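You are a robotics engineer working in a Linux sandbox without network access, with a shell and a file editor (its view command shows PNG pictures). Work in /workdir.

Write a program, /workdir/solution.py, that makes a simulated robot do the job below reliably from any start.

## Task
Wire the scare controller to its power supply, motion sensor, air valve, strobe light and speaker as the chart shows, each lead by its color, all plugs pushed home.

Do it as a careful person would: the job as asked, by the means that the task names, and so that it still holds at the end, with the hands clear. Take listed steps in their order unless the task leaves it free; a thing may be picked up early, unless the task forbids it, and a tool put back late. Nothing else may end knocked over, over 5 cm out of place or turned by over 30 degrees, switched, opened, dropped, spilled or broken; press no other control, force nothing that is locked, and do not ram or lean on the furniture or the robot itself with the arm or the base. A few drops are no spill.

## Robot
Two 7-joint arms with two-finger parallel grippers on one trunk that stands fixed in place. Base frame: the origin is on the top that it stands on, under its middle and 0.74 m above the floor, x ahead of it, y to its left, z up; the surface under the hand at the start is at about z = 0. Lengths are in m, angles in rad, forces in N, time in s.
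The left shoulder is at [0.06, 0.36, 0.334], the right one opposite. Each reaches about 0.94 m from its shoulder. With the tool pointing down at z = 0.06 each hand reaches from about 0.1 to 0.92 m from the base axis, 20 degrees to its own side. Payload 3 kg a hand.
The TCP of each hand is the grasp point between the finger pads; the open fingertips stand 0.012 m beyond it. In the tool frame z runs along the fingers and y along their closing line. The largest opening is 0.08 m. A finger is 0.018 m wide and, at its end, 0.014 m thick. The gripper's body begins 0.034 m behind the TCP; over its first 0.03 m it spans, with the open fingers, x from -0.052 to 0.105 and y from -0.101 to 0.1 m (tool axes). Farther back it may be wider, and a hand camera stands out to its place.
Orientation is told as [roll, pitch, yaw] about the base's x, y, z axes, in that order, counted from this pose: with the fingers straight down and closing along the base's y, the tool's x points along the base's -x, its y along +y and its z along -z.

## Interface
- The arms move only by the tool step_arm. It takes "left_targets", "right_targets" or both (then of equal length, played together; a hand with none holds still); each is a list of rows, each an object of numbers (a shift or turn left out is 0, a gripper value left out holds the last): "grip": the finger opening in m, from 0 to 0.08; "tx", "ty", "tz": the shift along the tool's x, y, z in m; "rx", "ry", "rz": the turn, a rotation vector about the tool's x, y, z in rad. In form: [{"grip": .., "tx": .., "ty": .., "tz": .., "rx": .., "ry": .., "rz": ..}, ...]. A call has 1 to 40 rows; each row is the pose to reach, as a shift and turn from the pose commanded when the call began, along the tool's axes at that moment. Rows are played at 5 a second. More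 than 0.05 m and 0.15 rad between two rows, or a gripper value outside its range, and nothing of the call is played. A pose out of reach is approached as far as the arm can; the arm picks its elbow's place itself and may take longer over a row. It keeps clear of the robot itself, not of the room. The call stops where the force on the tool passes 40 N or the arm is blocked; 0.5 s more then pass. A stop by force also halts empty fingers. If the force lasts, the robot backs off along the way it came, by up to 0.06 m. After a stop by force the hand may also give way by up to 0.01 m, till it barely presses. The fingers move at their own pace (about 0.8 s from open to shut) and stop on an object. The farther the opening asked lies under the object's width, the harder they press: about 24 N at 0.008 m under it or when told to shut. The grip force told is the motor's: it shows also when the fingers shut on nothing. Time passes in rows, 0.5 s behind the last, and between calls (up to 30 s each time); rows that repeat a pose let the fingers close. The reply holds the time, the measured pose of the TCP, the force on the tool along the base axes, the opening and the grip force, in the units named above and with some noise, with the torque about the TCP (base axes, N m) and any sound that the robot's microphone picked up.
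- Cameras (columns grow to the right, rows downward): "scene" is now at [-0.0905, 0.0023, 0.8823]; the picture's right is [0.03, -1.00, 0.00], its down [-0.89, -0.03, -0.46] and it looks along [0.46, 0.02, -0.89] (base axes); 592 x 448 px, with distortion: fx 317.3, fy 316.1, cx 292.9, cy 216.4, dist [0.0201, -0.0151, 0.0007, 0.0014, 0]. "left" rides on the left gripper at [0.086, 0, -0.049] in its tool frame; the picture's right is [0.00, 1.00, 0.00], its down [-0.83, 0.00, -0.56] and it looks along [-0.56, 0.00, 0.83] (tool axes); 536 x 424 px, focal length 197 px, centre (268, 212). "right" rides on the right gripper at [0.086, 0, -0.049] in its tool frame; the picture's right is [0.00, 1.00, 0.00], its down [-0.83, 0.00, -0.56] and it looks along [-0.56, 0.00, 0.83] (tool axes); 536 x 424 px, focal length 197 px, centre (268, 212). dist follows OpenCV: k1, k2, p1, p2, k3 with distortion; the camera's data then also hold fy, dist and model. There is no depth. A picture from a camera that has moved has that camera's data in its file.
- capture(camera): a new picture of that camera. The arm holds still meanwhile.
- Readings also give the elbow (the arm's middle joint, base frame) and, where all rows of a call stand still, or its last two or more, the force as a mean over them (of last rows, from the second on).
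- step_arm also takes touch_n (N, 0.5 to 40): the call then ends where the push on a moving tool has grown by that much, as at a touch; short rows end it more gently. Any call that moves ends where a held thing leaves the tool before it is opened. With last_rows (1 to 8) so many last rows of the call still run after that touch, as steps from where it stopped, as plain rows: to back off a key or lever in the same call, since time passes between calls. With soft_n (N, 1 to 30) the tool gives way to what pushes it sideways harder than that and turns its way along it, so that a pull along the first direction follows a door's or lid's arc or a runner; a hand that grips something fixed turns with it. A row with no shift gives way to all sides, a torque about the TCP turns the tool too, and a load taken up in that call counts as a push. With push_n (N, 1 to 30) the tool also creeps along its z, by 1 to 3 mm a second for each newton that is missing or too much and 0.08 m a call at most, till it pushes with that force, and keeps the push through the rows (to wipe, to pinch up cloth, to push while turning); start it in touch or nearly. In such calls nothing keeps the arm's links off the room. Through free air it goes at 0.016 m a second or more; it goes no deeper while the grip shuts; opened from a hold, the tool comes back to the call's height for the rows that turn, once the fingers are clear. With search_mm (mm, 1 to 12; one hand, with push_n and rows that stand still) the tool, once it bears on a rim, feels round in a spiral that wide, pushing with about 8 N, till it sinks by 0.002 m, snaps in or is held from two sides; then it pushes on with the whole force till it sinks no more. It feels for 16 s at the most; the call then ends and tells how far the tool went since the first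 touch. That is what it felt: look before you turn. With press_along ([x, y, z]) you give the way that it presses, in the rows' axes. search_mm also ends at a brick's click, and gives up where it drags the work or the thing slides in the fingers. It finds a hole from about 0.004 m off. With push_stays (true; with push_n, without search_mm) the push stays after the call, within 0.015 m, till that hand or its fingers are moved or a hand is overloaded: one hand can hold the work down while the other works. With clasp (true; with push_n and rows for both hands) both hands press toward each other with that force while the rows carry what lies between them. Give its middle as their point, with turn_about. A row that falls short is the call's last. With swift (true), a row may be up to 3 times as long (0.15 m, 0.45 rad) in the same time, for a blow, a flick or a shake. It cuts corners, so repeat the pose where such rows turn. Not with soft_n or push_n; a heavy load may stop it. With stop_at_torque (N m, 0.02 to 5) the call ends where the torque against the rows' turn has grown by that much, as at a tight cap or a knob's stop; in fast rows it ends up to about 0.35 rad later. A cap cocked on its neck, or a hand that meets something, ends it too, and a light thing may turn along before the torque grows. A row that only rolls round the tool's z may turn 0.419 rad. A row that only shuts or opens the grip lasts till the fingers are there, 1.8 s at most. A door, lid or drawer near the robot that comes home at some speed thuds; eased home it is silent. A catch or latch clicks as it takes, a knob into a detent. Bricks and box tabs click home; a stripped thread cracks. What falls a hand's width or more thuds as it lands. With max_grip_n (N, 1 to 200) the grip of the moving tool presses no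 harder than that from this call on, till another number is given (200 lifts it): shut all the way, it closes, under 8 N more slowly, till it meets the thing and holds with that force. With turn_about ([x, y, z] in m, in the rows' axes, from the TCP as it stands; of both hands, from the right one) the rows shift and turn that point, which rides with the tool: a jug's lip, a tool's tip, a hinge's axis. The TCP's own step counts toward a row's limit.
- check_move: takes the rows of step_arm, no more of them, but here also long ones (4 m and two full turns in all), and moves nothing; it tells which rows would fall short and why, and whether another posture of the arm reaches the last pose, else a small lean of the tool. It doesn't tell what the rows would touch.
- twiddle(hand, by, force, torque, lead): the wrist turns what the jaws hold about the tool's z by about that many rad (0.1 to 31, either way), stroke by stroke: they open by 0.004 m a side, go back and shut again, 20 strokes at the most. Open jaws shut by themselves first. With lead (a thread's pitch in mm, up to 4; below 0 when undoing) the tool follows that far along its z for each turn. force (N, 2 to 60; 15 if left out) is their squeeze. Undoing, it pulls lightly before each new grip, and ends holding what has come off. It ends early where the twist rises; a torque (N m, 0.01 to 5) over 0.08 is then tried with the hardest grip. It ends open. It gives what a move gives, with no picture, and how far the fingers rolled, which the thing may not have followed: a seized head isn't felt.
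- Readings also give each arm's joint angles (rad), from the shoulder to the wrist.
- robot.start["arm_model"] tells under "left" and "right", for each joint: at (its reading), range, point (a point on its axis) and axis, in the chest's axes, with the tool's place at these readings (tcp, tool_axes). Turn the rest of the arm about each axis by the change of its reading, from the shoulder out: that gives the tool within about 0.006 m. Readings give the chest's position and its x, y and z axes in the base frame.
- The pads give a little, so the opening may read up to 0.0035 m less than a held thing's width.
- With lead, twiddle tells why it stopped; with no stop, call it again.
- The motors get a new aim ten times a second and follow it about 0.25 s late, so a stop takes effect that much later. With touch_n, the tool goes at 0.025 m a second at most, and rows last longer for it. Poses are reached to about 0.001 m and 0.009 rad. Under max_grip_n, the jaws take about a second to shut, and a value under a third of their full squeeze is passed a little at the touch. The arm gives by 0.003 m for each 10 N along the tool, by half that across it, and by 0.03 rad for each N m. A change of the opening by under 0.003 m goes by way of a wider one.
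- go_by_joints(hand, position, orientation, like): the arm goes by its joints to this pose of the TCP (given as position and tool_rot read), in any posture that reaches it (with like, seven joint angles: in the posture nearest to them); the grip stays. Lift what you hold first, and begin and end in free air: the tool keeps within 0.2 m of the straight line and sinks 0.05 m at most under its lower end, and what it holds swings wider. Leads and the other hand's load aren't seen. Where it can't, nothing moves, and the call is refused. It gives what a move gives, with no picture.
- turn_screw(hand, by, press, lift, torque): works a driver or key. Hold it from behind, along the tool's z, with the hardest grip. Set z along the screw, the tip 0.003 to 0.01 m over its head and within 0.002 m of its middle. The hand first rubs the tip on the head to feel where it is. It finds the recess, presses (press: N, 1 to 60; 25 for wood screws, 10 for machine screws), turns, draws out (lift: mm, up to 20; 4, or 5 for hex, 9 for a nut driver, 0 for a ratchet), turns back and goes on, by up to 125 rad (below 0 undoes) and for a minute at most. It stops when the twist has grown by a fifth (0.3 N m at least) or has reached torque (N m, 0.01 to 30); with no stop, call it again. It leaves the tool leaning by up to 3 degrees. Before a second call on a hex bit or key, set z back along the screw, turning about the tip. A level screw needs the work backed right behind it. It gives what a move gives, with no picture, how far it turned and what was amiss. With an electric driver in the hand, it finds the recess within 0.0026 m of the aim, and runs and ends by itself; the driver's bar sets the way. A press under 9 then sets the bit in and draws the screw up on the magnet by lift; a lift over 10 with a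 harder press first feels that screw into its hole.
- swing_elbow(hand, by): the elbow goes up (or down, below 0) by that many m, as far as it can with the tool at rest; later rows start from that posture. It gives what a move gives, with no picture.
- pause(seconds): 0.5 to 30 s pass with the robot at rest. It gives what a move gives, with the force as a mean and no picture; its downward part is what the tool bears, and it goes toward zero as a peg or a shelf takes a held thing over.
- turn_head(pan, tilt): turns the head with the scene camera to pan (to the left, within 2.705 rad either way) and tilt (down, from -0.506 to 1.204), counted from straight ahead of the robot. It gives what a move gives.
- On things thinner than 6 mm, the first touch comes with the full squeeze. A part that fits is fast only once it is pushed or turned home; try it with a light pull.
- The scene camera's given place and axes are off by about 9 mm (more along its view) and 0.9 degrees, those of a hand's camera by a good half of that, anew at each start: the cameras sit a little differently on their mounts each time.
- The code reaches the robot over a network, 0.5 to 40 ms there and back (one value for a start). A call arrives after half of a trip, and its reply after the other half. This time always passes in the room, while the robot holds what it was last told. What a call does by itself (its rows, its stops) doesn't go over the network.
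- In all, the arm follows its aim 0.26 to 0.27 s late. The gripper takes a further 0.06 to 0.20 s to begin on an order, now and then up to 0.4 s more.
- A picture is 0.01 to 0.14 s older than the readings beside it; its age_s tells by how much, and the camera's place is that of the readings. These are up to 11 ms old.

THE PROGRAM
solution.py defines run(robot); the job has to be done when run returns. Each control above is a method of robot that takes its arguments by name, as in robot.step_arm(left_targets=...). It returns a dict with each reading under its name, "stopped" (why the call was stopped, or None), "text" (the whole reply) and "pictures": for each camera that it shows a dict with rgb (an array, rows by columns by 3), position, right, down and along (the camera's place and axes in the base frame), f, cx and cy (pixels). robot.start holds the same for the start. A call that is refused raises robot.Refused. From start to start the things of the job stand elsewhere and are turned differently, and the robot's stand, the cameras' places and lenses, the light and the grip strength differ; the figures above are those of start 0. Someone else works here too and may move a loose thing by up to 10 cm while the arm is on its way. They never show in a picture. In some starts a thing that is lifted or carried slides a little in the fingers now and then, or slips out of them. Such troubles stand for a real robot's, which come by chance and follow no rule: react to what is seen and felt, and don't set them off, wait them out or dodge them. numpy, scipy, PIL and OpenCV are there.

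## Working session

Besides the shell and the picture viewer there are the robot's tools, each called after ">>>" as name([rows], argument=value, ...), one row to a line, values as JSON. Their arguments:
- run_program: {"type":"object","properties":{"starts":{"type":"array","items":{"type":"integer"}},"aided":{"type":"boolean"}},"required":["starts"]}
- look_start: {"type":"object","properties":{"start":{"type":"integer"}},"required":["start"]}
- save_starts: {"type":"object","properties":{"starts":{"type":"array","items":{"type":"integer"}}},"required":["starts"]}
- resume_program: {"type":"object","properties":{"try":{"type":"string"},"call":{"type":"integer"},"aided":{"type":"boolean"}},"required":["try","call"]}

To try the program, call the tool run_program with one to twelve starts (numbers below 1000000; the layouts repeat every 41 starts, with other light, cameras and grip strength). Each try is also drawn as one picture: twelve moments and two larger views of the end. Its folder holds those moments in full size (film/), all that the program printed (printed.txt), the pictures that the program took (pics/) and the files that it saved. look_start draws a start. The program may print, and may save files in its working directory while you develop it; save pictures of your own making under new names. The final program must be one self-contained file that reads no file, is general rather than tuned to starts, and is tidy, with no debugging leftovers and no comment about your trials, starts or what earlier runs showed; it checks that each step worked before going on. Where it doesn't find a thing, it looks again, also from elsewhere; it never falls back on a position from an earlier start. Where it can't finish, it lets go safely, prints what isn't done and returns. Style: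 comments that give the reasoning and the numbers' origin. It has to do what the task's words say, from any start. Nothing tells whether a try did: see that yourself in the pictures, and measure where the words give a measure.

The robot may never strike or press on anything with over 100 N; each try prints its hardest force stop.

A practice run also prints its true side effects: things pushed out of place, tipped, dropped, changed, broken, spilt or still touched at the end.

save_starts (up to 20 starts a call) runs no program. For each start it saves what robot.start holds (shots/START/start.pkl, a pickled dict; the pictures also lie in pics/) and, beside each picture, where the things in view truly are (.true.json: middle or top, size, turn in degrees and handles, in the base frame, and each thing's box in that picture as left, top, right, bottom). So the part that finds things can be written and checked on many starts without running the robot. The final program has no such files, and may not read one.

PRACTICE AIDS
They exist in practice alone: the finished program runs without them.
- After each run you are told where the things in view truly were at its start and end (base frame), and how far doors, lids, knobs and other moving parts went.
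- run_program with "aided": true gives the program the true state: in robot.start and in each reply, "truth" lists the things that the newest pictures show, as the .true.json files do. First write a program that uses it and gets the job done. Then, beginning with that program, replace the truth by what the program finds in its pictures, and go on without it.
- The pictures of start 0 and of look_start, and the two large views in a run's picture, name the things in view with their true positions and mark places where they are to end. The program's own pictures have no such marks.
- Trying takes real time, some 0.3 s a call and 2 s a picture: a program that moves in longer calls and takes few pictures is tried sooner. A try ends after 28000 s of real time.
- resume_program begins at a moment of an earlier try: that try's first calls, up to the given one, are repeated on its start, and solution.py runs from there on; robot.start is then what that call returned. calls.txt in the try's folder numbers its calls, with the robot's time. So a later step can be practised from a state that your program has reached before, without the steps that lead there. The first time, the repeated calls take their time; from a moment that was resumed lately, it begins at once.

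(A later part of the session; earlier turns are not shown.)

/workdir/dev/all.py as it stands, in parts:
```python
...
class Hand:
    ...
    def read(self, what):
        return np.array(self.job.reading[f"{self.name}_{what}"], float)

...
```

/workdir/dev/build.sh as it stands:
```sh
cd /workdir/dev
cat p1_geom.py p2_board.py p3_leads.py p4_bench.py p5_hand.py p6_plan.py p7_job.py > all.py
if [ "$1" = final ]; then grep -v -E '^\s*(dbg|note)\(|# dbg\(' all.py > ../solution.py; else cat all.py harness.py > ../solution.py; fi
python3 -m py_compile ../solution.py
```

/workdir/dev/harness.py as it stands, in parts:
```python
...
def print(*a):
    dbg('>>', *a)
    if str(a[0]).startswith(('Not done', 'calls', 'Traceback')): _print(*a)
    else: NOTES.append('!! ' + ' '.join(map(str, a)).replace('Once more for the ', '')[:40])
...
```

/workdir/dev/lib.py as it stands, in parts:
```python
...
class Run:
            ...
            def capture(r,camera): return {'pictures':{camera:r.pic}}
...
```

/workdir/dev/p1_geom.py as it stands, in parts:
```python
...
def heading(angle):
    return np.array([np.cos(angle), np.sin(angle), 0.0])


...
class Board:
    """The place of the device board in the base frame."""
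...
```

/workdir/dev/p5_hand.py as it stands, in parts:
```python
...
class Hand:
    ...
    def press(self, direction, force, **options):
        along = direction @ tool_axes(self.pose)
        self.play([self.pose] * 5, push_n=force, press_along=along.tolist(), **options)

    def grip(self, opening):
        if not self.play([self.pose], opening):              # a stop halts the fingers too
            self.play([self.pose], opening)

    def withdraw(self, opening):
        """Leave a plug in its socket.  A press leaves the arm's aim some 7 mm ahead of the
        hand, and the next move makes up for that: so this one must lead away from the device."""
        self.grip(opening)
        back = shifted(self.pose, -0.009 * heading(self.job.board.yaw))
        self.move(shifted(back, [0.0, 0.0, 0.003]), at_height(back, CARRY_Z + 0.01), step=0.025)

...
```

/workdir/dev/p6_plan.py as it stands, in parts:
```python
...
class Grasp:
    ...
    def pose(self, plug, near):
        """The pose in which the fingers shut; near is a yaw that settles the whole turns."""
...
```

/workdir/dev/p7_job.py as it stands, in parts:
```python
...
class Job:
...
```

```bash
cd /workdir/dev; grep -n -E '^ *(64[0-7])\b' /workdir/runs/023_start62/calls.txt | cut -c1-200; head -5 /workdir/runs/023_start62/calls.txt | cut -c1-200; cat > t53.py <<'E'
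import glob,re,numpy as np
F=[]
for f in sorted(glob.glob('/workdir/runs/02[13]_*/log.txt')):
    T=open(f).read().split('\n')
    for i,l in enumerate(T):
        if l.startswith('pressed'):
            m=re.search(r'F \[([^\]]*)\]',T[i-1]); F.append(eval(m.group(1)))
            if np.hypot(*F[-1][1:])>5: print(f.split('/')[3],l[:9],F[-1])
F=np.array(F); print(len(F),F.mean(0),F.std(0)); print(np.percentile(F[:,0],[0,5,50,95,100]))
E
python3 t53.py
```

```text
640:640 1105.4 s step_arm
641:641 1106.7 s step_arm
642:642 1107.9 s step_arm
643:643 1110.6 s step_arm
644:644 1111.5 s step_arm
645:645 1113.0 s step_arm
646:646 1114.8 s step_arm
647:647 1116.1 s step_arm
1 1.5 s go_by_joints
2 2.8 s go_by_joints
3 4.5 s go_by_joints
4 6.5 s step_arm
5 6.5 s capture
021_start0 pressed 0 (-19.2, -6.1, 5.4)
021_start0 pressed 2 (-19.6, -3.6, 3.9)
021_start0 pressed 3 (-19.6, -6.0, 2.1)
021_start0 pressed 7 (-19.6, -3.0, 4.5)
021_start0 pressed 8 (-20.9, 11.2, 4.2)
021_start0 pressed 9 (-20.3, 7.5, 3.1)
021_start18 pressed 9 (-18.6, -1.7, 6.8)
021_start18 pressed 7 (-19.8, 3.4, 5.0)
021_start18 pressed 6 (-18.9, 5.5, 3.8)
021_start18 pressed 5 (-20.4, 10.5, 5.8)
021_start18 pressed 1 (-19.4, 2.8, 4.8)
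021_start18 pressed 0 (-21.4, -9.7, 4.6)
021_start26 pressed 9 (-18.4, 6.8, 2.7)
021_start26 pressed 8 (-19.1, 6.7, 3.9)
021_start26 pressed 7 (-18.4, 4.5, 4.9)
021_start26 pressed 6 (-19.5, 10.0, 5.2)
021_start26 pressed 0 (-20.2, -11.4, 5.0)
021_start3 pressed 0 (-18.4, -5.1, 3.8)
021_start3 pressed 1 (-19.9, -5.1, 3.7)
021_start3 pressed 2 (-17.9, -7.9, 3.2)
021_start3 pressed 3 (-20.5, -5.3, 3.8)
021_start3 pressed 4 (-19.7, -3.1, 4.7)
021_start3 pressed 5 (-18.1, -5.7, 5.1)
021_start3 pressed 8 (-20.8, 10.9, 5.8)
021_start33 pressed 0 (-19.9, -8.4, 4.7)
021_start33 pressed 1 (-20.3, -6.2, 3.2)
021_start33 pressed 3 (-17.4, -3.9, 4.2)
021_start33 pressed 4 (-20.8, -1.8, 5.0)
021_start33 pressed 7 (-18.7, 4.5, 6.1)
021_start33 pressed 8 (-18.7, 7.5, 5.0)
021_start33 pressed 9 (-22.0, 2.5, 5.6)
021_start34 pressed 0 (-20.5, -7.5, 3.9)
021_start34 pressed 2 (-20.2, -9.9, 4.8)
021_start34 pressed 4 (-19.3, -5.9, 4.6)
021_start34 pressed 7 (-21.4, -9.3, 7.7)
021_start34 pressed 8 (-19.7, 6.3, 4.0)
021_start34 pressed 9 (-19.6, 9.6, 4.6)
021_start35 pressed 9 (-20.7, 7.7, 3.7)
021_start35 pressed 8 (-21.1, 11.0, 4.4)
021_start35 pressed 7 (-19.9, 7.0, 4.1)
021_start35 pressed 6 (-19.4, 3.8, 4.1)
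021_start35 pressed 1 (-21.4, -8.5, 4.4)
021_start35 pressed 0 (-20.7, -7.2, 3.8)
021_start36 pressed 9 (-18.8, 9.9, 3.0)
021_start36 pressed 8 (-21.2, 6.7, 4.7)
021_start36 pressed 3 (-21.0, 6.3, 5.6)
021_start36 pressed 1 (-19.5, -6.8, 3.4)
021_start36 pressed 0 (-16.9, -13.4, 4.5)
021_start37 pressed 9 (-20.0, 7.8, 4.4)
021_start37 pressed 8 (-20.4, 11.8, 5.4)
021_start37 pressed 7 (-21.0, 8.1, 4.9)
021_start37 pressed 6 (-20.2, 7.9, 4.8)
021_start37 pressed 5 (-19.8, 5.4, 3.5)
021_start37 pressed 3 (-19.0, 3.0, 4.8)
021_start37 pressed 0 (-20.4, -6.5, 3.6)
021_start38 pressed 9 (-19.8, 6.4, 3.0)
021_start38 pressed 8 (-18.4, 6.2, 4.2)
021_start38 pressed 7 (-20.5, 7.3, 3.1)
021_start38 pressed 4 (-17.0, 4.1, 3.6)
021_start38 pressed 1 (-19.7, -9.8, 5.2)
021_start38 pressed 0 (-19.9, -5.7, 4.2)
021_start39 pressed 9 (-21.0, 14.0, 5.8)
021_start39 pressed 8 (-19.3, 5.2, 4.7)
021_start39 pressed 7 (-20.5, 8.1, 4.1)
021_start39 pressed 5 (-19.3, 5.9, 4.4)
021_start39 pressed 3 (-18.5, 4.3, 4.0)
021_start39 pressed 1 (-19.2, -12.5, 6.5)
021_start39 pressed 0 (-19.4, -11.2, 5.1)
021_start57 pressed 0 (-18.9, -3.4, 4.5)
021_start57 pressed 1 (-20.2, -9.5, 4.4)
021_start57 pressed 2 (-17.7, -6.8, 5.2)
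021_start57 pressed 3 (-19.9, -6.9, 2.9)
021_start57 pressed 4 (-20.2, -6.6, 3.4)
021_start57 pressed 7 (-21.2, 10.5, 5.9)
021_start57 pressed 8 (-20.2, 7.5, 4.1)
021_start57 pressed 9 (-19.1, 0.5, 7.3)
023_start54 pressed 9 (-20.2, 11.2, 4.1)
023_start54 pressed 7 (-20.1, 3.3, 4.1)
023_start54 pressed 1 (-20.0, -7.1, 3.9)
023_start54 pressed 0 (-19.9, -13.3, 2.9)
023_start55 pressed 0 (-20.4, -13.2, 2.4)
023_start55 pressed 1 (-17.9, -7.1, 4.3)
023_start55 pressed 2 (-20.4, -5.1, 4.7)
023_start55 pressed 3 (-19.3, -3.1, 4.3)
023_start55 pressed 4 (-19.7, -3.9, 3.9)
023_start55 pressed 5 (-19.2, -3.6, 4.3)
023_start55 pressed 6 (-20.6, -4.9, 4.0)
023_start55 pressed 7 (-20.0, -6.6, 6.0)
023_start55 pressed 8 (-22.0, 2.9, 5.6)
023_start56 pressed 0 (-19.8, -7.2, 4.8)
023_start56 pressed 1 (-20.3, -6.7, 4.9)
023_start56 pressed 3 (-19.0, -6.5, 4.2)
023_start56 pressed 5 (-20.0, -6.1, 5.0)
023_start56 pressed 7 (-19.7, -4.6, 3.0)
023_start56 pressed 8 (-18.7, 6.3, 1.5)
023_start56 pressed 9 (-19.8, 8.2, 3.4)
023_start58 pressed 0 (-19.3, -14.8, 5.6)
023_start58 pressed 1 (-20.7, -2.4, 4.9)
023_start58 pressed 4 (-19.2, -4.9, 3.8)
023_start58 pressed 5 (-20.6, -3.6, 4.2)
023_start58 pressed 6 (-19.6, -3.8, 6.3)
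023_start58 pressed 8 (-20.1, 10.4, 2.7)
023_start58 pressed 9 (-20.5, 5.5, 3.3)
023_start60 pressed 9 (-20.4, 13.2, 5.1)
023_start60 pressed 8 (-21.0, 11.0, 5.3)
023_start60 pressed 7 (-20.1, 7.4, 4.3)
023_start60 pressed 5 (-20.8, 7.5, 5.6)
023_start60 pressed 4 (-20.9, 4.9, 4.4)
023_start60 pressed 3 (-19.8, 3.2, 5.0)
023_start60 pressed 1 (-20.1, 2.2, 4.7)
023_start60 pressed 0 (-20.9, -13.1, 6.5)
023_start61 pressed 9 (-19.9, 6.7, 4.1)
023_start61 pressed 8 (-17.7, 4.6, 4.5)
023_start61 pressed 7 (-19.9, 3.7, 4.1)
023_start61 pressed 6 (-19.7, 6.0, 4.5)
023_start61 pressed 3 (-19.2, -1.3, 5.0)
023_start61 pressed 2 (-19.0, -5.5, 3.9)
023_start61 pressed 1 (-20.4, -5.3, 3.5)
023_start61 pressed 0 (-20.5, -10.5, 3.9)
023_start62 pressed 0 (-20.2, -5.4, 1.8)
023_start62 pressed 2 (-18.8, -6.9, 4.3)
023_start62 pressed 3 (-19.5, -7.6, 3.4)
023_start62 pressed 4 (-18.8, -4.8, 4.1)
023_start62 pressed 5 (-19.2, -5.2, 5.2)
023_start62 pressed 8 (-19.3, 4.7, 3.5)
023_start62 pressed 9 (-20.0, 5.5, 2.8)
023_start63 pressed 0 (-18.2, -11.0, 3.5)
023_start63 pressed 1 (-20.6, -10.5, 3.5)
023_start63 pressed 2 (-19.5, -8.4, 1.8)
023_start63 pressed 3 (-17.7, -11.4, 4.5)
023_start63 pressed 4 (-21.5, -4.6, 2.7)
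023_start63 pressed 5 (-18.7, -5.7, 2.2)
023_start63 pressed 7 (-20.1, -8.6, 5.1)
023_start63 pressed 8 (-19.2, 11.3, 4.2)
023_start63 pressed 9 (-19.7, 4.8, 3.4)
023_start64 pressed 0 (-19.9, -7.2, 4.5)
023_start64 pressed 1 (-19.7, -6.0, 4.4)
023_start64 pressed 2 (-19.2, -6.9, 4.6)
023_start64 pressed 3 (-21.1, -8.5, 2.3)
023_start64 pressed 4 (-21.3, -7.8, 3.6)
023_start64 pressed 5 (-19.0, -4.0, 3.9)
023_start64 pressed 6 (-18.8, -3.7, 4.5)
023_start64 pressed 7 (-19.4, -3.8, 4.0)
023_start64 pressed 8 (-20.0, 7.3, 4.3)
023_start64 pressed 9 (-19.4, 10.3, 4.9)
023_start90 pressed 8 (-21.1, 13.8, 4.6)
023_start90 pressed 6 (-19.7, 2.9, 4.8)
023_start90 pressed 1 (-19.4, -6.8, 4.0)
023_start90 pressed 0 (-20.1, -10.8, 3.0)
023_start93 pressed 1 (-19.1, -5.1, 2.4)
023_start93 pressed 2 (-21.3, -3.5, 4.1)
023_start93 pressed 4 (-19.6, -9.3, 3.0)
023_start93 pressed 5 (-20.3, -7.0, 4.4)
023_start93 pressed 6 (-21.0, -6.1, 4.8)
023_start93 pressed 7 (-17.4, -4.9, 3.8)
023_start93 pressed 8 (-19.8, 6.3, 4.1)
023_start93 pressed 9 (-19.5, 7.1, 4.0)
023_start94 pressed 9 (-18.8, 7.3, 3.1)
023_start94 pressed 8 (-20.6, 3.3, 5.3)
023_start94 pressed 7 (-20.4, 7.5, 4.1)
023_start94 pressed 5 (-19.5, 3.3, 4.4)
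023_start94 pressed 1 (-19.2, -6.5, 3.9)
023_start94 pressed 0 (-20.9, -7.7, 3.9)
241 [-19.73858921  -0.49958506   3.87178423] [0.93934541 6.18150432 1.17121091]
[-22.  -21.2 -19.8 -18.2 -16.9]
```

```bash
cd /workdir/dev; cat > x_press.py <<'E'

def run(robot):
    job = Job(robot); job.board = Board(0.4504, 0.0448, 0.00086); job.wiring = {}
    h = job.hands[1]; job.hand = h
    def show(tag):
        r = robot.capture(camera='right')
        print(tag, h.pose.round(4), h.read('ft_force'), h.width, job.reading['stopped'], [(t['centre'], t['tilt'], t['foot_top_z']) for t in r['truth'] if t['name'] == 'blue plug' and abs(t['centre'][1]) < 0.01], [l for l in job.reading['text'].split('\n') if not l.startswith(('left', 'right', 'chest', 'head', 'clock'))])
    show('start')
    h.grip(0.0); show('gripped')
    h.press(heading(0.0), 20.0, soft_n=2.0); show('soft press')
    h.press(heading(0.0), 20.0, soft_n=2.0); show('soft press 2')
    h.withdraw(0.028); show('left')
E
cat p1_geom.py p2_board.py p3_leads.py p4_bench.py p5_hand.py p6_plan.py p7_job.py | grep -v -E '^\s*(dbg|note)\(|# dbg\(' > ../solution.py; cat x_press.py >> ../solution.py
```

```text
(no output)
```

>>> resume_program(try="023_start62", call=643, aided=true)

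```text
start 62: the program ran to its end; ended at 1122 s after 10 calls; force stops 0; side effects: none; picture: runs/024_start62/film.png
truly, at the start (base frame, m): yellow lead middle [0.408, 0.086, 0.003]; yellow plug middle [0.387, 0.326, 0.007], turned -176.0 degrees; yellow plug middle [0.425, -0.153, 0.007], turned 5.0 degrees; black lead middle [0.194, 0.023, 0.003]; black plug middle [0.188, 0.261, 0.007], turned 1.0 degrees; black plug middle [0.198, -0.214, 0.007], turned -179.0 degrees; green lead middle [0.368, -0.025, 0.003]; green plug middle [0.405, 0.245, 0.007], turned 177.0 degrees; green plug middle [0.349, -0.297, 0.007], turned -180.0 degrees; blue lead middle [0.397, -0.071, 0.005]; blue plug middle [0.368, 0.165, 0.007], turned 3.0 degrees; blue plug middle [0.403, -0.307, 0.007], turned -7.0 degrees; red lead middle [0.385, -0.131, 0.004]; red plug middle [0.418, 0.103, 0.008], turned -71.0 degrees; red plug middle [0.354, -0.365, 0.007], turned -4.0 degrees; wiring chart middle [0.675, 0.096, 0.133], turned -92.0 degrees
truly, at the end (base frame, m): yellow lead middle [0.312, 0.167, 0.019]; yellow plug middle [0.438, 0.215, 0.042], turned 82.0 degrees; yellow plug middle [0.438, 0.133, 0.042], turned 136.0 degrees; black lead middle [0.322, 0.192, 0.027]; black plug middle [0.436, 0.315, 0.042], turned -90.0 degrees; black plug middle [0.436, 0.089, 0.042], turned -90.0 degrees; green lead middle [0.386, -0.133, 0.022]; green plug middle [0.438, 0.045, 0.042], turned -90.0 degrees; green plug middle [0.438, -0.325, 0.042], turned -89.0 degrees; blue lead middle [0.322, -0.111, 0.016]; blue plug middle [0.435, 0.001, 0.041], turned -35.0 degrees; blue plug middle [0.436, -0.218, 0.042], turned -90.0 degrees; red lead middle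 [0.325, -0.108, 0.019]; red plug middle [0.436, -0.043, 0.042], turned 90.0 degrees; red plug middle [0.436, -0.125, 0.043], turned 8.0 degrees; wiring chart middle [0.675, 0.096, 0.133], turned -92.0 degrees
start [ 4.309e-01  1.100e-03  4.970e-02  2.000e-04  2.590e-01 -6.800e-03] [-1.6 -0.8  0.6] 0.0278 None [([0.436, 0.001, 0.042], 91, [0.031, 0.052])] []
gripped [ 4.295e-01  4.000e-04  5.070e-02 -2.000e-03  2.570e-01 -7.700e-03] [-5.9 -2.6  3.7] 0.0149 None [([0.435, 0.001, 0.039], 97, [0.029, 0.05])] []
soft press [ 4.297e-01  4.000e-04  5.080e-02  7.300e-03  2.510e-01 -6.800e-03] [-18.6  -1.4   2. ] 0.0149 None [([0.435, 0.001, 0.039], 97, [0.029, 0.05])] []
soft press 2 [ 0.4299  0.0005  0.0512  0.0067  0.237  -0.0097] [-20.6  -1.5   2.2] 0.0147 None [([0.435, 0.001, 0.04], 97, [0.029, 0.05])] []
left [ 4.270e-01 -4.000e-04  1.146e-01  2.300e-03  2.460e-01 -2.900e-03] [-0.6  0.5 -1. ] 0.028 None [([0.435, 0.001, 0.041], 94, [0.031, 0.05])] []
```

```bash
cd /workdir/dev; bash build.sh; cat /workdir/runs/022_start87/printed.txt; grep -v -E 's (step_arm|capture|check_move|go_by_joints|swing_elbow)$' /workdir/runs/022_start87/calls.txt | cut -c1-260 | head -40; ls /workdir/runs/022_start87/pics | wc -l
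```

```text
Once more for the red lead: it snagged on something
All ten plugs sit where the chart shows them, and each was pressed home.
284
```

>>> run_program(starts=[87,92,65,66,68,69,70,71,72,73,59,74], aided=true)

```text
start 87: the program ran to its end; ended at 960 s after 549 calls; force stops 0; side effects: none; picture: runs/025_start87/film.png
truly, at the start (base frame, m): yellow lead middle [0.431, 0.147, 0.003]; yellow plug middle [0.431, 0.387, 0.007], turned 0.0 degrees; yellow plug middle [0.431, -0.093, 0.007], turned 179.0 degrees; black lead middle [0.196, -0.094, 0.003]; black plug middle [0.154, 0.14, 0.007], turned 10.0 degrees; black plug middle [0.236, -0.328, 0.007], turned -170.0 degrees; green lead middle [0.304, 0.052, 0.003]; green plug middle [0.33, 0.326, 0.007], turned -6.0 degrees; green plug middle [0.275, -0.221, 0.007], turned 174.0 degrees; blue lead middle [0.378, -0.15, 0.003]; blue plug middle [0.396, 0.087, 0.007], turned 175.0 degrees; blue plug middle [0.353, -0.386, 0.007], turned -9.0 degrees; red lead middle [0.415, -0.001, 0.003]; red plug middle [0.409, 0.237, 0.007], turned 0.0 degrees; red plug middle [0.419, -0.238, 0.007], turned 0.0 degrees; wiring chart middle [0.685, 0.033, 0.133], turned -91.0 degrees
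truly, at the end (base frame, m): yellow lead middle [0.352, 0.109, 0.02]; yellow plug middle [0.438, 0.215, 0.042], turned -46.0 degrees; yellow plug middle [0.438, 0.133, 0.042], turned 95.0 degrees; black lead middle [0.321, 0.201, 0.019]; black plug middle [0.436, 0.315, 0.042], turned -68.0 degrees; black plug middle [0.436, 0.089, 0.042], turned -165.0 degrees; green lead middle [0.332, -0.133, 0.017]; green plug middle [0.438, 0.045, 0.042], turned 78.0 degrees; green plug middle [0.438, -0.325, 0.042], turned -130.0 degrees; blue lead middle [0.323, -0.106, 0.015]; blue plug middle [0.436, 0.001, 0.042], turned 69.0 degrees; blue plug middle [0.436, -0.218, 0.042], turned -95.0 degrees; red lead middle [0.311, -0.088, 0.018]; red plug middle [0.436, -0.043, 0.041], turned -16.0 degrees; red plug middle [0.436, -0.125, 0.042], turned 119.0 degrees
yellow 2 along l move; yellow 1 along r move; red 6 along r move; yellow 1 across r in; yellow 2 across l in; red 7 along l move; red 7 across l in; red 6 across r in; blue 8 along l move; blue 5 along r move; !! blue lead: the fingers shut to 0.0002 m; blue 8 across l in; blue 5 cable l move; blue 5 across l in; green 9 across l in; green 4 across r in; black 0 across r in; black 3 across l in; !! All ten plugs sit where the chart shows 
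calls 549 checks 17 real s 1212 clock 960.0 elbow -0.3679

start 92: the program ran to its end; ended at 1630 s after 935 calls; force stops 1, the hardest at 40 N; side effects: none; picture: runs/025_start92/film.png
truly, at the start (base frame, m): yellow lead middle [0.355, 0.191, 0.003]; yellow plug middle [0.346, 0.431, 0.007], turned -178.0 degrees; yellow plug middle [0.364, -0.049, 0.007], turned 2.0 degrees; black lead middle [0.251, 0.08, 0.003]; black plug middle [0.299, 0.309, 0.007], turned -21.0 degrees; black plug middle [0.221, -0.151, 0.007], turned -173.0 degrees; green lead middle [0.305, 0.148, 0.003]; green plug middle [0.265, 0.42, 0.007], turned 8.0 degrees; green plug middle [0.342, -0.125, 0.007], turned -172.0 degrees; blue lead middle [0.393, -0.039, 0.003]; blue plug middle [0.401, 0.199, 0.007], turned 178.0 degrees; blue plug middle [0.384, -0.276, 0.007], turned -2.0 degrees; red lead middle [0.269, -0.018, 0.004]; red plug middle [0.232, 0.217, 0.007], turned 6.0 degrees; red plug middle [0.299, -0.253, 0.007], turned -172.0 degrees; wiring chart middle [0.676, 0.039, 0.133], turned -91.0 degrees
truly, at the end (base frame, m): yellow lead middle [0.321, 0.132, 0.056]; yellow plug middle [0.438, 0.265, 0.042], turned -89.0 degrees; yellow plug middle [0.322, 0.056, 0.008], turned -124.0 degrees; black lead middle [0.366, 0.037, 0.044]; black plug middle [0.423, -0.031, 0.008], turned -38.0 degrees; black plug middle [0.436, 0.139, 0.042], turned -101.0 degrees; green lead middle [0.351, -0.065, 0.025]; green plug middle [0.438, 0.095, 0.042], turned -78.0 degrees; green plug middle [0.438, -0.275, 0.042], turned -105.0 degrees; blue lead middle [0.354, -0.015, 0.019]; blue plug middle [0.435, 0.051, 0.041], turned -14.0 degrees;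 blue plug middle [0.436, -0.168, 0.041], turned -177.0 degrees; red lead middle [0.343, -0.019, 0.026]; red plug middle [0.436, 0.007, 0.042], turned -90.0 degrees; red plug middle [0.436, -0.075, 0.042], turned -108.0 degrees
Not done: the black plug for socket 1 from the left is not plugged in.
Not done: the yellow plug for socket 3 from the left is not plugged in.
thing; yellow 2 across r in; !! yellow lead: it snagged on something; yellow 2 along r move; !! yellow lead: a finger landed on somethin; yellow 2 across r in; !! yellow lead: it snagged on something; yellow 2 reversed r move; !! yellow lead: stopped in row 8 (right han; green 9 across l in; green 4 cable r move; high hold; !! green lead: the fingers shut to 0.0000 m; green 4 cable l move; green 4 across r in; black 3 across l in; black 0 along r move; black 0 cable r move; stepping over; !! black lead: it snagged on something; black 0 cable r move; stepping over; !! black lead: it snagged on something; doubt [4]; black 0 cable l move; !! black lead: the cable is not where it wa; black 0 cable l move; !! black lead: the cable is not where it wa; black 0 askew l move; wedged [-11.1   4.3   8.3]; !! black lead: the fingers shut to 0.0001 m; black 0 cable l move; !! black lead: the cable is not where it wa; black 0 askew l move; wedged [-5.8 -6.4 17.4]; !! black lead: the fingers shut to 0.0000 m; red 7 across l in; red 6 across r in; no step; no step; no step; no step; no step; no step
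calls 935 checks 31 real s 2124 clock 1630.2 elbow -0.3946

start 65: the program ran to its end; ended at 959 s after 544 calls; force stops 0; side effects: none; picture: runs/025_start65/film.png
truly, at the start (base frame, m): yellow lead middle [0.394, 0.082, 0.003]; yellow plug middle [0.426, 0.32, 0.007], turned 172.0 degrees; yellow plug middle [0.362, -0.156, 0.007], turned -7.0 degrees; black lead middle [0.197, 0.01, 0.003]; black plug middle [0.227, 0.246, 0.007], turned -7.0 degrees; black plug middle [0.165, -0.225, 0.007], turned 172.0 degrees; green lead middle [0.289, 0.078, 0.003]; green plug middle [0.332, 0.349, 0.007], turned -7.0 degrees; green plug middle [0.244, -0.194, 0.007], turned 170.0 degrees; blue lead middle [0.42, -0.092, 0.003]; blue plug middle [0.424, 0.146, 0.007], turned -2.0 degrees; blue plug middle [0.424, -0.33, 0.007], turned 2.0 degrees; red lead middle [0.285, -0.07, 0.003]; red plug middle [0.338, 0.161, 0.007], turned -20.0 degrees; red plug middle [0.249, -0.305, 0.007], turned -7.0 degrees; wiring chart middle [0.673, 0.016, 0.133], turned -91.0 degrees
truly, at the end (base frame, m): yellow lead middle [0.355, 0.103, 0.02]; yellow plug middle [0.438, 0.215, 0.042], turned -92.0 degrees; yellow plug middle [0.438, 0.133, 0.042], turned -102.0 degrees; black lead middle [0.321, 0.2, 0.019]; black plug middle [0.436, 0.315, 0.042], turned -89.0 degrees; black plug middle [0.436, 0.089, 0.042], turned 179.0 degrees; green lead middle [0.351, -0.117, 0.025]; green plug middle [0.438, 0.045, 0.042], turned -91.0 degrees; green plug middle [0.438, -0.325, 0.042], turned 90.0 degrees; blue lead middle [0.329, -0.112, 0.014]; blue plug middle [0.436, 0.001, 0.042], turned -59.0 degrees; blue plug middle [0.436, -0.218, 0.042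], turned 112.0 degrees; red lead middle [0.34, -0.065, 0.019]; red plug middle [0.436, -0.043, 0.042], turned 117.0 degrees; red plug middle [0.436, -0.125, 0.042], turned 84.0 degrees
yellow 1 along r move; red 6 across r move; blue 5 along r move; yellow 1 across r in; yellow 2 across l in; blue 8 along l move; blue 8 across l in; blue 5 cable l move; blue 5 across r in; green 4 across r in; green 9 across l in; red 6 across r in; red 7 across l in; black 0 across r in; black 3 across l in; !! All ten plugs sit where the chart shows 
calls 544 checks 15 real s 1207 clock 959.4 elbow -0.3787

start 66: the program ran to its end; ended at 862 s after 492 calls; force stops 1, the hardest at 40 N; side effects: none; picture: runs/025_start66/film.png
truly, at the start (base frame, m): yellow lead middle [0.321, 0.123, 0.003]; yellow plug middle [0.309, 0.362, 0.007], turned -178.0 degrees; yellow plug middle [0.326, -0.117, 0.007], turned -4.0 degrees; black lead middle [0.242, -0.114, 0.003]; black plug middle [0.222, 0.123, 0.007], turned 5.0 degrees; black plug middle [0.26, -0.351, 0.007], turned -176.0 degrees; green lead middle [0.307, 0.005, 0.004]; green plug middle [0.237, 0.271, 0.007], turned 19.0 degrees; green plug middle [0.365, -0.264, 0.007], turned -168.0 degrees; blue lead middle [0.41, -0.05, 0.003]; blue plug middle [0.412, 0.188, 0.007], turned 179.0 degrees; blue plug middle [0.407, -0.288, 0.007], turned 0.0 degrees; red lead middle [0.284, -0.007, 0.003]; red plug middle [0.294, 0.23, 0.007], turned 4.0 degrees; red plug middle [0.275, -0.244, 0.007], turned -2.0 degrees; wiring chart middle [0.676, -0.012, 0.133], turned -93.0 degrees
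truly, at the end (base frame, m): yellow lead middle [0.346, 0.115, 0.023]; yellow plug middle [0.438, 0.215, 0.042], turned -88.0 degrees; yellow plug middle [0.438, 0.133, 0.042], turned 90.0 degrees; black lead middle [0.321, 0.199, 0.019]; black plug middle [0.436, 0.315, 0.042], turned -70.0 degrees; black plug middle [0.436, 0.089, 0.042], turned -105.0 degrees; green lead middle [0.342, -0.118, 0.02]; green plug middle [0.438, 0.045, 0.042], turned -77.0 degrees; green plug middle [0.438, -0.325, 0.042], turned -90.0 degrees; blue lead middle [0.332, -0.081, 0.02]; blue plug middle [0.436, 0.001, 0.042], turned 52.0 degrees; blue plug middle [0.436, -0.218, 0.042], turned -100.0 degrees; red lead middle [0.311, -0.082, 0.02]; red plug middle [0.436, -0.043, 0.042], turned -82.0 degrees; red plug middle [0.436, -0.125, 0.042], turned -104.0 degrees
blue 8 along l move; blue 5 along r move; blue 8 across l in; blue 5 across r in; green 4 across r in; green 9 along l move; green 9 across l in; yellow 1 across r in; yellow 2 across l in; red 7 across l in; red 6 across r in; black 0 across r in; black 3 cable r move; black 3 across l in; !! All ten plugs sit where the chart shows 
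calls 492 checks 14 real s 1109 clock 861.8 elbow -0.3651

start 68: the program ran to its end; ended at 909 s after 497 calls; force stops 0; side effects: none; picture: runs/025_start68/film.png
truly, at the start (base frame, m): yellow lead middle [0.361, 0.107, 0.003]; yellow plug middle [0.368, 0.347, 0.007], turned 178.0 degrees; yellow plug middle [0.353, -0.132, 0.007], turned -2.0 degrees; black lead middle [0.287, -0.137, 0.003]; black plug middle [0.283, 0.101, 0.007], turned 1.0 degrees; black plug middle [0.288, -0.375, 0.007], turned -180.0 degrees; green lead middle [0.239, 0.113, 0.003]; green plug middle [0.224, 0.385, 0.007], turned -175.0 degrees; green plug middle [0.174, -0.143, 0.007], turned -36.0 degrees; blue lead middle [0.409, -0.002, 0.003]; blue plug middle [0.389, 0.235, 0.007], turned -176.0 degrees; blue plug middle [0.428, -0.239, 0.007], turned 5.0 degrees; red lead middle [0.324, 0.086, 0.003]; red plug middle [0.325, 0.324, 0.007], turned 0.0 degrees; red plug middle [0.321, -0.152, 0.007], turned 0.0 degrees; short spider leg middle [0.443, 0.507, 0.055], turned 0.0 degrees
truly, at the end (base frame, m): yellow lead middle [0.345, 0.173, 0.018]; yellow plug middle [0.438, 0.265, 0.042], turned -79.0 degrees; yellow plug middle [0.438, 0.183, 0.042], turned -68.0 degrees; black lead middle [0.323, 0.251, 0.02]; black plug middle [0.436, 0.365, 0.042], turned 90.0 degrees; black plug middle [0.436, 0.139, 0.042], turned -94.0 degrees; green lead middle [0.329, -0.091, 0.018]; green plug middle [0.438, 0.095, 0.042], turned -42.0 degrees; green plug middle [0.438, -0.275, 0.042], turned -152.0 degrees; blue lead middle [0.34, -0.022, 0.017]; blue plug middle [0.436, 0.051, 0.042], turned 77.0 degrees; blue plug middle [0.436, -0.168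, 0.042], turned -103.0 degrees; red lead middle [0.334, 0.014, 0.017]; red plug middle [0.436, 0.007, 0.042], turned -63.0 degrees; red plug middle [0.436, -0.075, 0.042], turned 180.0 degrees
blue 5 along r move; blue 8 along l move; yellow 2 along l move; blue 8 across l in; blue 5 across r in; yellow 1 along r move; yellow 1 across r in; yellow 2 across l in; red 7 across l in; red 6 across r in; black 3 across l in; black 0 across r in; green 9 across l in; green 4 across r in; !! All ten plugs sit where the chart shows 
calls 497 checks 14 real s 1190 clock 908.5 elbow -0.3945

start 69: the program ran to its end; ended at 1073 s after 600 calls; force stops 0; side effects: none; picture: runs/025_start69/film.png
truly, at the start (base frame, m): yellow lead middle [0.348, 0.009, 0.003]; yellow plug middle [0.357, 0.249, 0.007], turned 177.0 degrees; yellow plug middle [0.338, -0.231, 0.007], turned -2.0 degrees; black lead middle [0.181, -0.003, 0.003]; black plug middle [0.145, 0.232, 0.007], turned 9.0 degrees; black plug middle [0.215, -0.238, 0.007], turned -172.0 degrees; green lead middle [0.295, 0.102, 0.003]; green plug middle [0.33, 0.375, 0.007], turned -7.0 degrees; green plug middle [0.259, -0.17, 0.007], turned 172.0 degrees; blue lead middle [0.361, -0.086, 0.003]; blue plug middle [0.369, 0.152, 0.007], turned 178.0 degrees; blue plug middle [0.352, -0.323, 0.007], turned -2.0 degrees; red lead middle [0.31, -0.115, 0.003]; red plug middle [0.31, 0.123, 0.007], turned 0.0 degrees; red plug middle [0.309, -0.353, 0.007], turned 0.0 degrees; short spider leg middle [0.443, 0.457, 0.055], turned 0.0 degrees
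truly, at the end (base frame, m): yellow lead middle [0.356, 0.11, 0.021]; yellow plug middle [0.438, 0.215, 0.042], turned -84.0 degrees; yellow plug middle [0.438, 0.133, 0.042], turned 76.0 degrees; black lead middle [0.321, 0.198, 0.02]; black plug middle [0.436, 0.315, 0.042], turned -98.0 degrees; black plug middle [0.436, 0.089, 0.042], turned 88.0 degrees; green lead middle [0.33, -0.142, 0.018]; green plug middle [0.438, 0.045, 0.042], turned -66.0 degrees; green plug middle [0.438, -0.325, 0.042], turned 106.0 degrees; blue lead middle [0.329, -0.085, 0.019]; blue plug middle [0.436, 0.001, 0.042], turned -89.0 degrees; blue plug middle [0.436, -0.218, 0.042], turned -87.0 degrees; red lead middle [0.316, -0.107, 0.024]; red plug middle [0.436, -0.043, 0.042], turned -89.0 degrees; red plug middle [0.436, -0.125, 0.042], turned -88.0 degrees
blue 8 along l move; yellow 2 across l move; blue 8 across l in; blue 5 across r in; yellow 1 along r move; yellow 1 across r in; yellow 2 across l in; green 9 across l in; green 4 along r move; green 4 across r in; red 7 along l move; !! red lead: the arm can't make that move; red 7 askew l move; red 7 across l in; red 6 across r in; no top view; black 0 across r in; !! black lead: the arm can't make that move; black 3 across l in; no top view; black 0 cable r move; no top view; black 0 cable r move; black 0 across r in; !! All ten plugs sit where the chart shows 
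calls 600 checks 19 real s 1352 clock 1073.2 elbow -0.4026

start 70: the program ran to its end; ended at 1116 s after 622 calls; force stops 0; side effects: none; picture: runs/025_start70/film.png
truly, at the start (base frame, m): yellow lead middle [0.41, 0.023, 0.003]; yellow plug middle [0.406, 0.263, 0.007], turned 179.0 degrees; yellow plug middle [0.391, -0.215, 0.007], turned -40.0 degrees; black lead middle [0.341, -0.054, 0.008]; black plug middle [0.315, 0.183, 0.007], turned 3.0 degrees; black plug middle [0.356, -0.291, 0.007], turned -178.0 degrees; green lead middle [0.345, 0.031, 0.003]; green plug middle [0.349, 0.305, 0.007], turned 1.0 degrees; green plug middle [0.327, -0.243, 0.007], turned 177.0 degrees; blue lead middle [0.401, -0.118, 0.003]; blue plug middle [0.383, 0.119, 0.007], turned -177.0 degrees; blue plug middle [0.42, -0.355, 0.007], turned -176.0 degrees; red lead middle [0.298, -0.179, 0.003]; red plug middle [0.293, 0.059, 0.007], turned 1.0 degrees; red plug middle [0.301, -0.417, 0.007], turned 1.0 degrees; short spider leg middle [0.443, 0.407, 0.055], turned 0.0 degrees
truly, at the end (base frame, m): yellow lead middle [0.371, 0.076, 0.022]; yellow plug middle [0.438, 0.165, 0.042], turned 89.0 degrees; yellow plug middle [0.438, 0.083, 0.042], turned 89.0 degrees; black lead middle [0.376, 0.109, 0.029]; black plug middle [0.436, 0.264, 0.042], turned 93.0 degrees; black plug middle [0.436, 0.039, 0.042], turned 90.0 degrees; green lead middle [0.366, -0.164, 0.013]; green plug middle [0.438, -0.005, 0.042], turned -90.0 degrees; green plug middle [0.438, -0.375, 0.042], turned 96.0 degrees; blue lead middle [0.381, -0.098, 0.028]; blue plug middle [0.436, -0.049, 0.042], turned -89.0 degrees; blue plug middle [0.436, -0.268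, 0.042], turned -93.0 degrees; red lead middle [0.311, -0.141, 0.02]; red plug middle [0.436, -0.093, 0.042], turned 6.0 degrees; red plug middle [0.436, -0.175, 0.042], turned -136.0 degrees
blue 8 along l move; yellow 2 along l move; !! yellow lead: stopped in row 4 (left hand; yellow 2 along l move; black 3 along l move; blue 8 across l in; blue 5 askew r move; blue 5 across r in; yellow 1 along r move; yellow 1 across r in; yellow 2 across l in; green 9 across l in; green 4 along l move; green 4 across r in; black 3 across l in; !! black lead: the plug has tipped too far ; black 3 across l in; black 0 across r in; !! black lead: it snagged on something; black 0 cable l move; !! black lead: a finger landed on something; black 0 cable l move; high hold; black 0 across r in; red 7 across l in; red 6 across r in; !! All ten plugs sit where the chart shows 
calls 622 checks 21 real s 1659 clock 1115.5 elbow -0.3771

start 71: the program ran to its end; ended at 1012 s after 572 calls; force stops 0; side effects: none; picture: runs/025_start71/film.png
truly, at the start (base frame, m): yellow lead middle [0.415, 0.038, 0.003]; yellow plug middle [0.414, 0.278, 0.007], turned 180.0 degrees; yellow plug middle [0.414, -0.202, 0.007], turned 0.0 degrees; black lead middle [0.218, -0.176, 0.003]; black plug middle [0.211, 0.062, 0.007], turned 2.0 degrees; black plug middle [0.224, -0.413, 0.007], turned -179.0 degrees; green lead middle [0.304, -0.003, 0.004]; green plug middle [0.327, 0.268, 0.007], turned -178.0 degrees; green plug middle [0.275, -0.275, 0.007], turned -1.0 degrees; blue lead middle [0.379, -0.132, 0.003]; blue plug middle [0.403, 0.104, 0.007], turned 174.0 degrees; blue plug middle [0.354, -0.369, 0.007], turned -6.0 degrees; red lead middle [0.28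, 0.028, 0.003]; red plug middle [0.233, 0.258, 0.007], turned 3.0 degrees; red plug middle [0.333, -0.2, 0.007], turned 0.0 degrees; wiring chart middle [0.668, -0.018, 0.133], turned -91.0 degrees
truly, at the end (base frame, m): yellow lead middle [0.361, 0.103, 0.02]; yellow plug middle [0.438, 0.215, 0.042], turned -6.0 degrees; yellow plug middle [0.438, 0.133, 0.042], turned 93.0 degrees; black lead middle [0.321, 0.201, 0.019]; black plug middle [0.436, 0.315, 0.042], turned -69.0 degrees; black plug middle [0.436, 0.089, 0.042], turned -163.0 degrees; green lead middle [0.334, -0.136, 0.013]; green plug middle [0.438, 0.045, 0.042], turned -73.0 degrees; green plug middle [0.438, -0.325, 0.042], turned 108.0 degrees; blue lead middle [0.32, -0.11, 0.02]; blue plug middle [0.436, 0.001, 0.042], turned 1.0 degrees; blue plug middle [0.436, -0.218, 0.042], turned -99.0 degrees; red lead middle [0.321, -0.051, 0.022]; red plug middle [0.436, -0.043, 0.042], turned -52.0 degrees; red plug middle [0.436, -0.125, 0.042], turned -168.0 degrees
yellow 1 along r move; blue 5 along r move; yellow 1 across r in; yellow 2 along r move; yellow 2 across l in; blue 8 along l move; blue 8 across l in; blue 5 across r in; !! blue lead: it snagged on something; blue 5 cable l move; high hold; blue 5 across r in; red 7 cable l move; red 7 across l in; red 6 across r in; green 9 across l in; green 4 across r in; black 0 across r in; black 3 across l in; !! All ten plugs sit where the chart shows 
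calls 572 checks 17 real s 1338 clock 1011.9 elbow -0.3637

start 72: the program ran to its end; ended at 1307 s after 725 calls; force stops 1, the hardest at 40 N; side effects: none; picture: runs/025_start72/film.png
truly, at the start (base frame, m): yellow lead middle [0.418, 0.097, 0.003]; yellow plug middle [0.412, 0.337, 0.007], turned 1.0 degrees; yellow plug middle [0.423, -0.143, 0.007], turned 2.0 degrees; black lead middle [0.206, -0.168, 0.003]; black plug middle [0.187, 0.069, 0.007], turned 5.0 degrees; black plug middle [0.224, -0.405, 0.007], turned -176.0 degrees; green lead middle [0.281, -0.001, 0.003]; green plug middle [0.274, 0.273, 0.007], turned 1.0 degrees; green plug middle [0.286, -0.276, 0.007], turned -179.0 degrees; blue lead middle [0.39, -0.16, 0.004]; blue plug middle [0.379, 0.073, 0.007], turned -166.0 degrees; blue plug middle [0.411, -0.392, 0.007], turned -160.0 degrees; red lead middle [0.366, -0.006, 0.003]; red plug middle [0.316, 0.225, 0.007], turned 12.0 degrees; red plug middle [0.42, -0.235, 0.007], turned 5.0 degrees; wiring chart middle [0.67, -0.075, 0.133], turned -92.0 degrees
truly, at the end (base frame, m): yellow lead middle [0.312, 0.115, 0.018]; yellow plug middle [0.438, 0.165, 0.042], turned -19.0 degrees; yellow plug middle [0.438, 0.083, 0.042], turned -93.0 degrees; black lead middle [0.321, 0.151, 0.021]; black plug middle [0.436, 0.265, 0.042], turned -23.0 degrees; black plug middle [0.436, 0.039, 0.042], turned -100.0 degrees; green lead middle [0.351, -0.184, 0.026]; green plug middle [0.438, -0.005, 0.042], turned -85.0 degrees; green plug middle [0.438, -0.375, 0.042], turned 95.0 degrees; blue lead middle [0.32, -0.163, 0.024]; blue plug middle [0.436, -0.049, 0.042], turned -89.0 degrees; blue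 plug middle [0.436, -0.268, 0.042], turned -89.0 degrees; red lead middle [0.315, -0.115, 0.016]; red plug middle [0.436, -0.093, 0.042], turned -59.0 degrees; red plug middle [0.436, -0.175, 0.042], turned -94.0 degrees
yellow 2 along l move; yellow 1 cable l move; cannot rise; blue 5 along l move; yellow 1 across r in; yellow 2 along l move; !! yellow lead: the arm can't make that mov; yellow 2 cable l move; yellow 2 across l in; red 7 along l move; red 7 across l in; red 6 cable r move; high hold; stepping over; !! red lead: it snagged on something; red 6 cable r move; stepping over; !! red lead: it snagged on something; red 6 across r in; blue 8 cable r move; blue 5 along r move; !! blue lead: the arm can't make that move; blue 5 askew r move; cannot rise; blue 8 across l in; blue 5 cable r move; blue 5 across r in; green 4 across r in; green 9 cable l move; stepping over; !! green lead: it snagged on something; green 9 cable l move; stepping over; green 9 across l in; black 0 across r in; black 3 across l in; !! All ten plugs sit where the chart shows 
calls 725 checks 24 real s 1725 clock 1307.5 elbow -0.3652

start 73: the program ran to its end; ended at 1233 s after 676 calls; force stops 0; side effects: none; picture: runs/025_start73/film.png
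truly, at the start (base frame, m): yellow lead middle [0.373, 0.07, 0.003]; yellow plug middle [0.37, 0.308, 0.007], turned 177.0 degrees; yellow plug middle [0.427, -0.16, 0.007], turned -157.0 degrees; black lead middle [0.239, 0.015, 0.004]; black plug middle [0.314, 0.237, 0.007], turned -13.0 degrees; black plug middle [0.212, -0.212, 0.007], turned -168.0 degrees; green lead middle [0.268, -0.049, 0.003]; green plug middle [0.256, 0.223, 0.007], turned -9.0 degrees; green plug middle [0.27, -0.323, 0.007], turned -178.0 degrees; blue lead middle [0.415, -0.002, 0.003]; blue plug middle [0.425, 0.236, 0.007], turned 177.0 degrees; blue plug middle [0.405, -0.239, 0.007], turned -2.0 degrees; red lead middle [0.335, -0.114, 0.003]; red plug middle [0.311, 0.122, 0.007], turned 6.0 degrees; red plug middle [0.358, -0.351, 0.007], turned 6.0 degrees; wiring chart middle [0.675, -0.009, 0.133], turned -87.0 degrees
truly, at the end (base frame, m): yellow lead middle [0.343, 0.113, 0.019]; yellow plug middle [0.438, 0.215, 0.042], turned 77.0 degrees; yellow plug middle [0.438, 0.133, 0.042], turned 98.0 degrees; black lead middle [0.321, 0.2, 0.019]; black plug middle [0.436, 0.315, 0.042], turned 114.0 degrees; black plug middle [0.436, 0.089, 0.042], turned -94.0 degrees; green lead middle [0.33, -0.141, 0.017]; green plug middle [0.438, 0.045, 0.042], turned -76.0 degrees; green plug middle [0.438, -0.325, 0.042], turned 88.0 degrees; blue lead middle [0.347, -0.07, 0.015]; blue plug middle [0.436, 0.001, 0.042], turned -94.0 degrees; blue plug middle [0.436, -0.218, 0.042], turned -107.0 degrees; red lead middle [0.347, -0.074, 0.031]; red plug middle [0.436, -0.043, 0.042], turned 89.0 degrees; red plug middle [0.436, -0.125, 0.042], turned -90.0 degrees
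yellow 1 along r move; blue 5 along r move; yellow 1 across r in; yellow 2 askew l move; red 6 across r move; yellow 2 across l in; blue 8 along l move; blue 8 across l in; blue 5 across r in; red 7 along l move; red 7 across l in; !! red lead: the plug has tipped too far in; red 7 across l in; !! red lead: the plug has tipped too far in; red 7 reversed l move; red 7 across l in; red 6 across r in; !! red lead: it snagged on something; red 6 cable l move; high hold; red 6 across l in; black 0 across r in; black 3 across l in; green 9 across l in; green 4 across r in; !! All ten plugs sit where the chart shows 
calls 676 checks 21 real s 1521 clock 1232.6 elbow -0.3836

start 59: the program ran to its end; ended at 2482 s after 1281 calls; force stops 0; side effects: none; picture: runs/025_start59/film.png
truly, at the start (base frame, m): yellow lead middle [0.334, -0.078, 0.003]; yellow plug middle [0.301, 0.16, 0.007], turned -173.0 degrees; yellow plug middle [0.365, -0.315, 0.007], turned 8.0 degrees; black lead middle [0.158, -0.139, 0.003]; black plug middle [0.118, 0.096, 0.007], turned 10.0 degrees; green lead middle [0.277, 0.016, 0.003]; green plug middle [0.267, 0.29, 0.007], turned 2.0 degrees; green plug middle [0.285, -0.259, 0.007], turned -178.0 degrees; blue lead middle [0.406, -0.251, 0.003]; blue plug middle [0.398, -0.013, 0.007], turned -178.0 degrees; blue plug middle [0.414, -0.489, 0.007], turned 2.0 degrees; red lead middle [0.281, -0.182, 0.003]; red plug middle [0.24, 0.052, 0.007], turned 10.0 degrees; red plug middle [0.321, -0.416, 0.007], turned 10.0 degrees; wiring chart middle [0.68, -0.059, 0.133], turned -89.0 degrees
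truly, at the end (base frame, m): yellow lead middle [0.348, 0.018, 0.024]; yellow plug middle [0.438, 0.115, 0.042], turned 90.0 degrees; yellow plug middle [0.438, 0.033, 0.042], turned 91.0 degrees; black lead middle [0.321, 0.101, 0.02]; black plug middle [0.436, 0.215, 0.042], turned -141.0 degrees; black plug middle [0.436, -0.011, 0.042], turned -93.0 degrees; green lead middle [0.227, -0.005, 0.017]; green plug middle [0.438, -0.055, 0.042], turned -78.0 degrees; green plug middle [0.152, 0.082, 0.012], turned 28.0 degrees; blue lead middle [0.337, -0.173, 0.019]; blue plug middle [0.436, -0.099, 0.042], turned 89.0 degrees; blue plug middle [0.435, -0.317, 0.041], turned 88.0 degrees; red lead middle [0.325, -0.149, 0.023]; red plug middle [0.435, -0.143, 0.041], turned -91.0 degrees; red plug middle [0.436, -0.225, 0.042], turned -100.0 degrees
Not done: the black plug for socket 1 from the left has not been pressed home.
Not done: the yellow plug for socket 2 from the left has not been pressed home.
Not done: the yellow plug for socket 3 from the left has not been pressed home.
Not done: the black plug for socket 4 from the left has not been pressed home.
Not done: the green plug for socket 5 from the left has not been pressed home.
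Not done: the blue plug for socket 6 from the left has not been pressed home.
Not done: the red plug for socket 7 from the left has not been pressed home.
Not done: the red plug for socket 8 from the left has not been pressed home.
Not done: the blue plug for socket 9 from the left has not been pressed home.
Not done: the green plug for socket 10 from the left is not plugged in.
the arm can't make that move; green 9 reversed l move; green 9 across r in; missed [ 1. -1. -1.]; missed [ 2. -1. -1.]; missed [ 2. -1. -1.]; !! green lead: the plug did not go in; green 9 along l move; !! green lead: the fingers shut to 0.0001 m; green 9 reversed l move; !! green lead: the fingers shut to 0.0006 m; green 9 askew r move; !! green lead: it snagged on something; green 9 cable l move; green 9 along l move; green 9 across r in; !! green lead: the plug has tipped too far ; black 0 along r move; cannot rise; black 0 across r in; black 3 across l in; green 9 across r in; !! green lead: the plug has tipped too far ; green 9 along r move; green 9 across r in; missed [12.  0. -7.]; missed [ 7.  0. -6.]; missed [ 7.  0. -7.]; !! green lead: the plug did not go in; green 9 across r in; missed [14. -5. -1.]; missed [15.  2. -5.]; missed [15.  1. -6.]; !! green lead: the plug did not go in; green 9 reversed r move; green 9 reversed r move; green 9 reversed r move; green 9 across r in; !! green lead: a pose is out of reach; green 9 across r in; !! green lead: a pose is out of reach
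calls 1281 checks 40 real s 3347 clock 2482.2 elbow -0.505

start 74: the program ran to its end; ended at 1240 s after 692 calls; force stops 0; side effects: none; picture: runs/025_start74/film.png
truly, at the start (base frame, m): yellow lead middle [0.366, 0.02, 0.003]; yellow plug middle [0.368, 0.26, 0.007], turned 179.0 degrees; yellow plug middle [0.364, -0.22, 0.007], turned 0.0 degrees; black lead middle [0.314, -0.306, 0.003]; black plug middle [0.326, -0.069, 0.007], turned -3.0 degrees; black plug middle [0.3, -0.544, 0.007], turned 177.0 degrees; green lead middle [0.321, -0.078, 0.003]; green plug middle [0.281, 0.194, 0.007], turned 8.0 degrees; green plug middle [0.359, -0.35, 0.007], turned -172.0 degrees; blue lead middle [0.398, -0.236, 0.003]; blue plug middle [0.377, 0.001, 0.007], turned -179.0 degrees; blue plug middle [0.423, -0.472, 0.007], turned 7.0 degrees; red lead middle [0.264, -0.07, 0.003]; red plug middle [0.234, 0.166, 0.007], turned 7.0 degrees; red plug middle [0.292, -0.306, 0.007], turned 7.0 degrees; wiring chart middle [0.678, -0.087, 0.133], turned -93.0 degrees
truly, at the end (base frame, m): yellow lead middle [0.342, 0.017, 0.019]; yellow plug middle [0.438, 0.115, 0.042], turned -76.0 degrees; yellow plug middle [0.438, 0.033, 0.042], turned -97.0 degrees; black lead middle [0.323, 0.115, 0.026]; black plug middle [0.436, 0.215, 0.042], turned -90.0 degrees; black plug middle [0.436, -0.011, 0.042], turned -90.0 degrees; green lead middle [0.353, -0.23, 0.018]; green plug middle [0.438, -0.055, 0.042], turned 36.0 degrees; green plug middle [0.438, -0.425, 0.042], turned -92.0 degrees; blue lead middle [0.34, -0.171, 0.016]; blue plug middle [0.436, -0.099, 0.042], turned -19.0 degrees; blue plug middle [0.436, -0.318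, 0.042], turned -111.0 degrees; red lead middle [0.317, -0.154, 0.018]; red plug middle [0.436, -0.143, 0.042], turned 18.0 degrees; red plug middle [0.436, -0.225, 0.042], turned -94.0 degrees
blue 5 along r move; green 9 along l move; blue 8 cable l move; cannot rise; blue 8 across l in; blue 5 across r in; yellow 1 askew r move; yellow 1 across r in; yellow 2 along l move; yellow 2 across l in; black 3 cable l move; black 3 across l in; black 0 across r in; !! black lead: the plug is not where it was; black 0 along l move; !! black lead: a finger landed on something; red 7 across l in; red 6 across r in; green 4 across r in; green 9 across l move; green 9 across r in; swing 0.06; swing 0.05; black 0 reversed r move; !! black lead: it snagged on something; black 0 across l in; swing 0.06; !! All ten plugs sit where the chart shows 
calls 692 checks 20 real s 1653 clock 1240.2 elbow -0.4839
```

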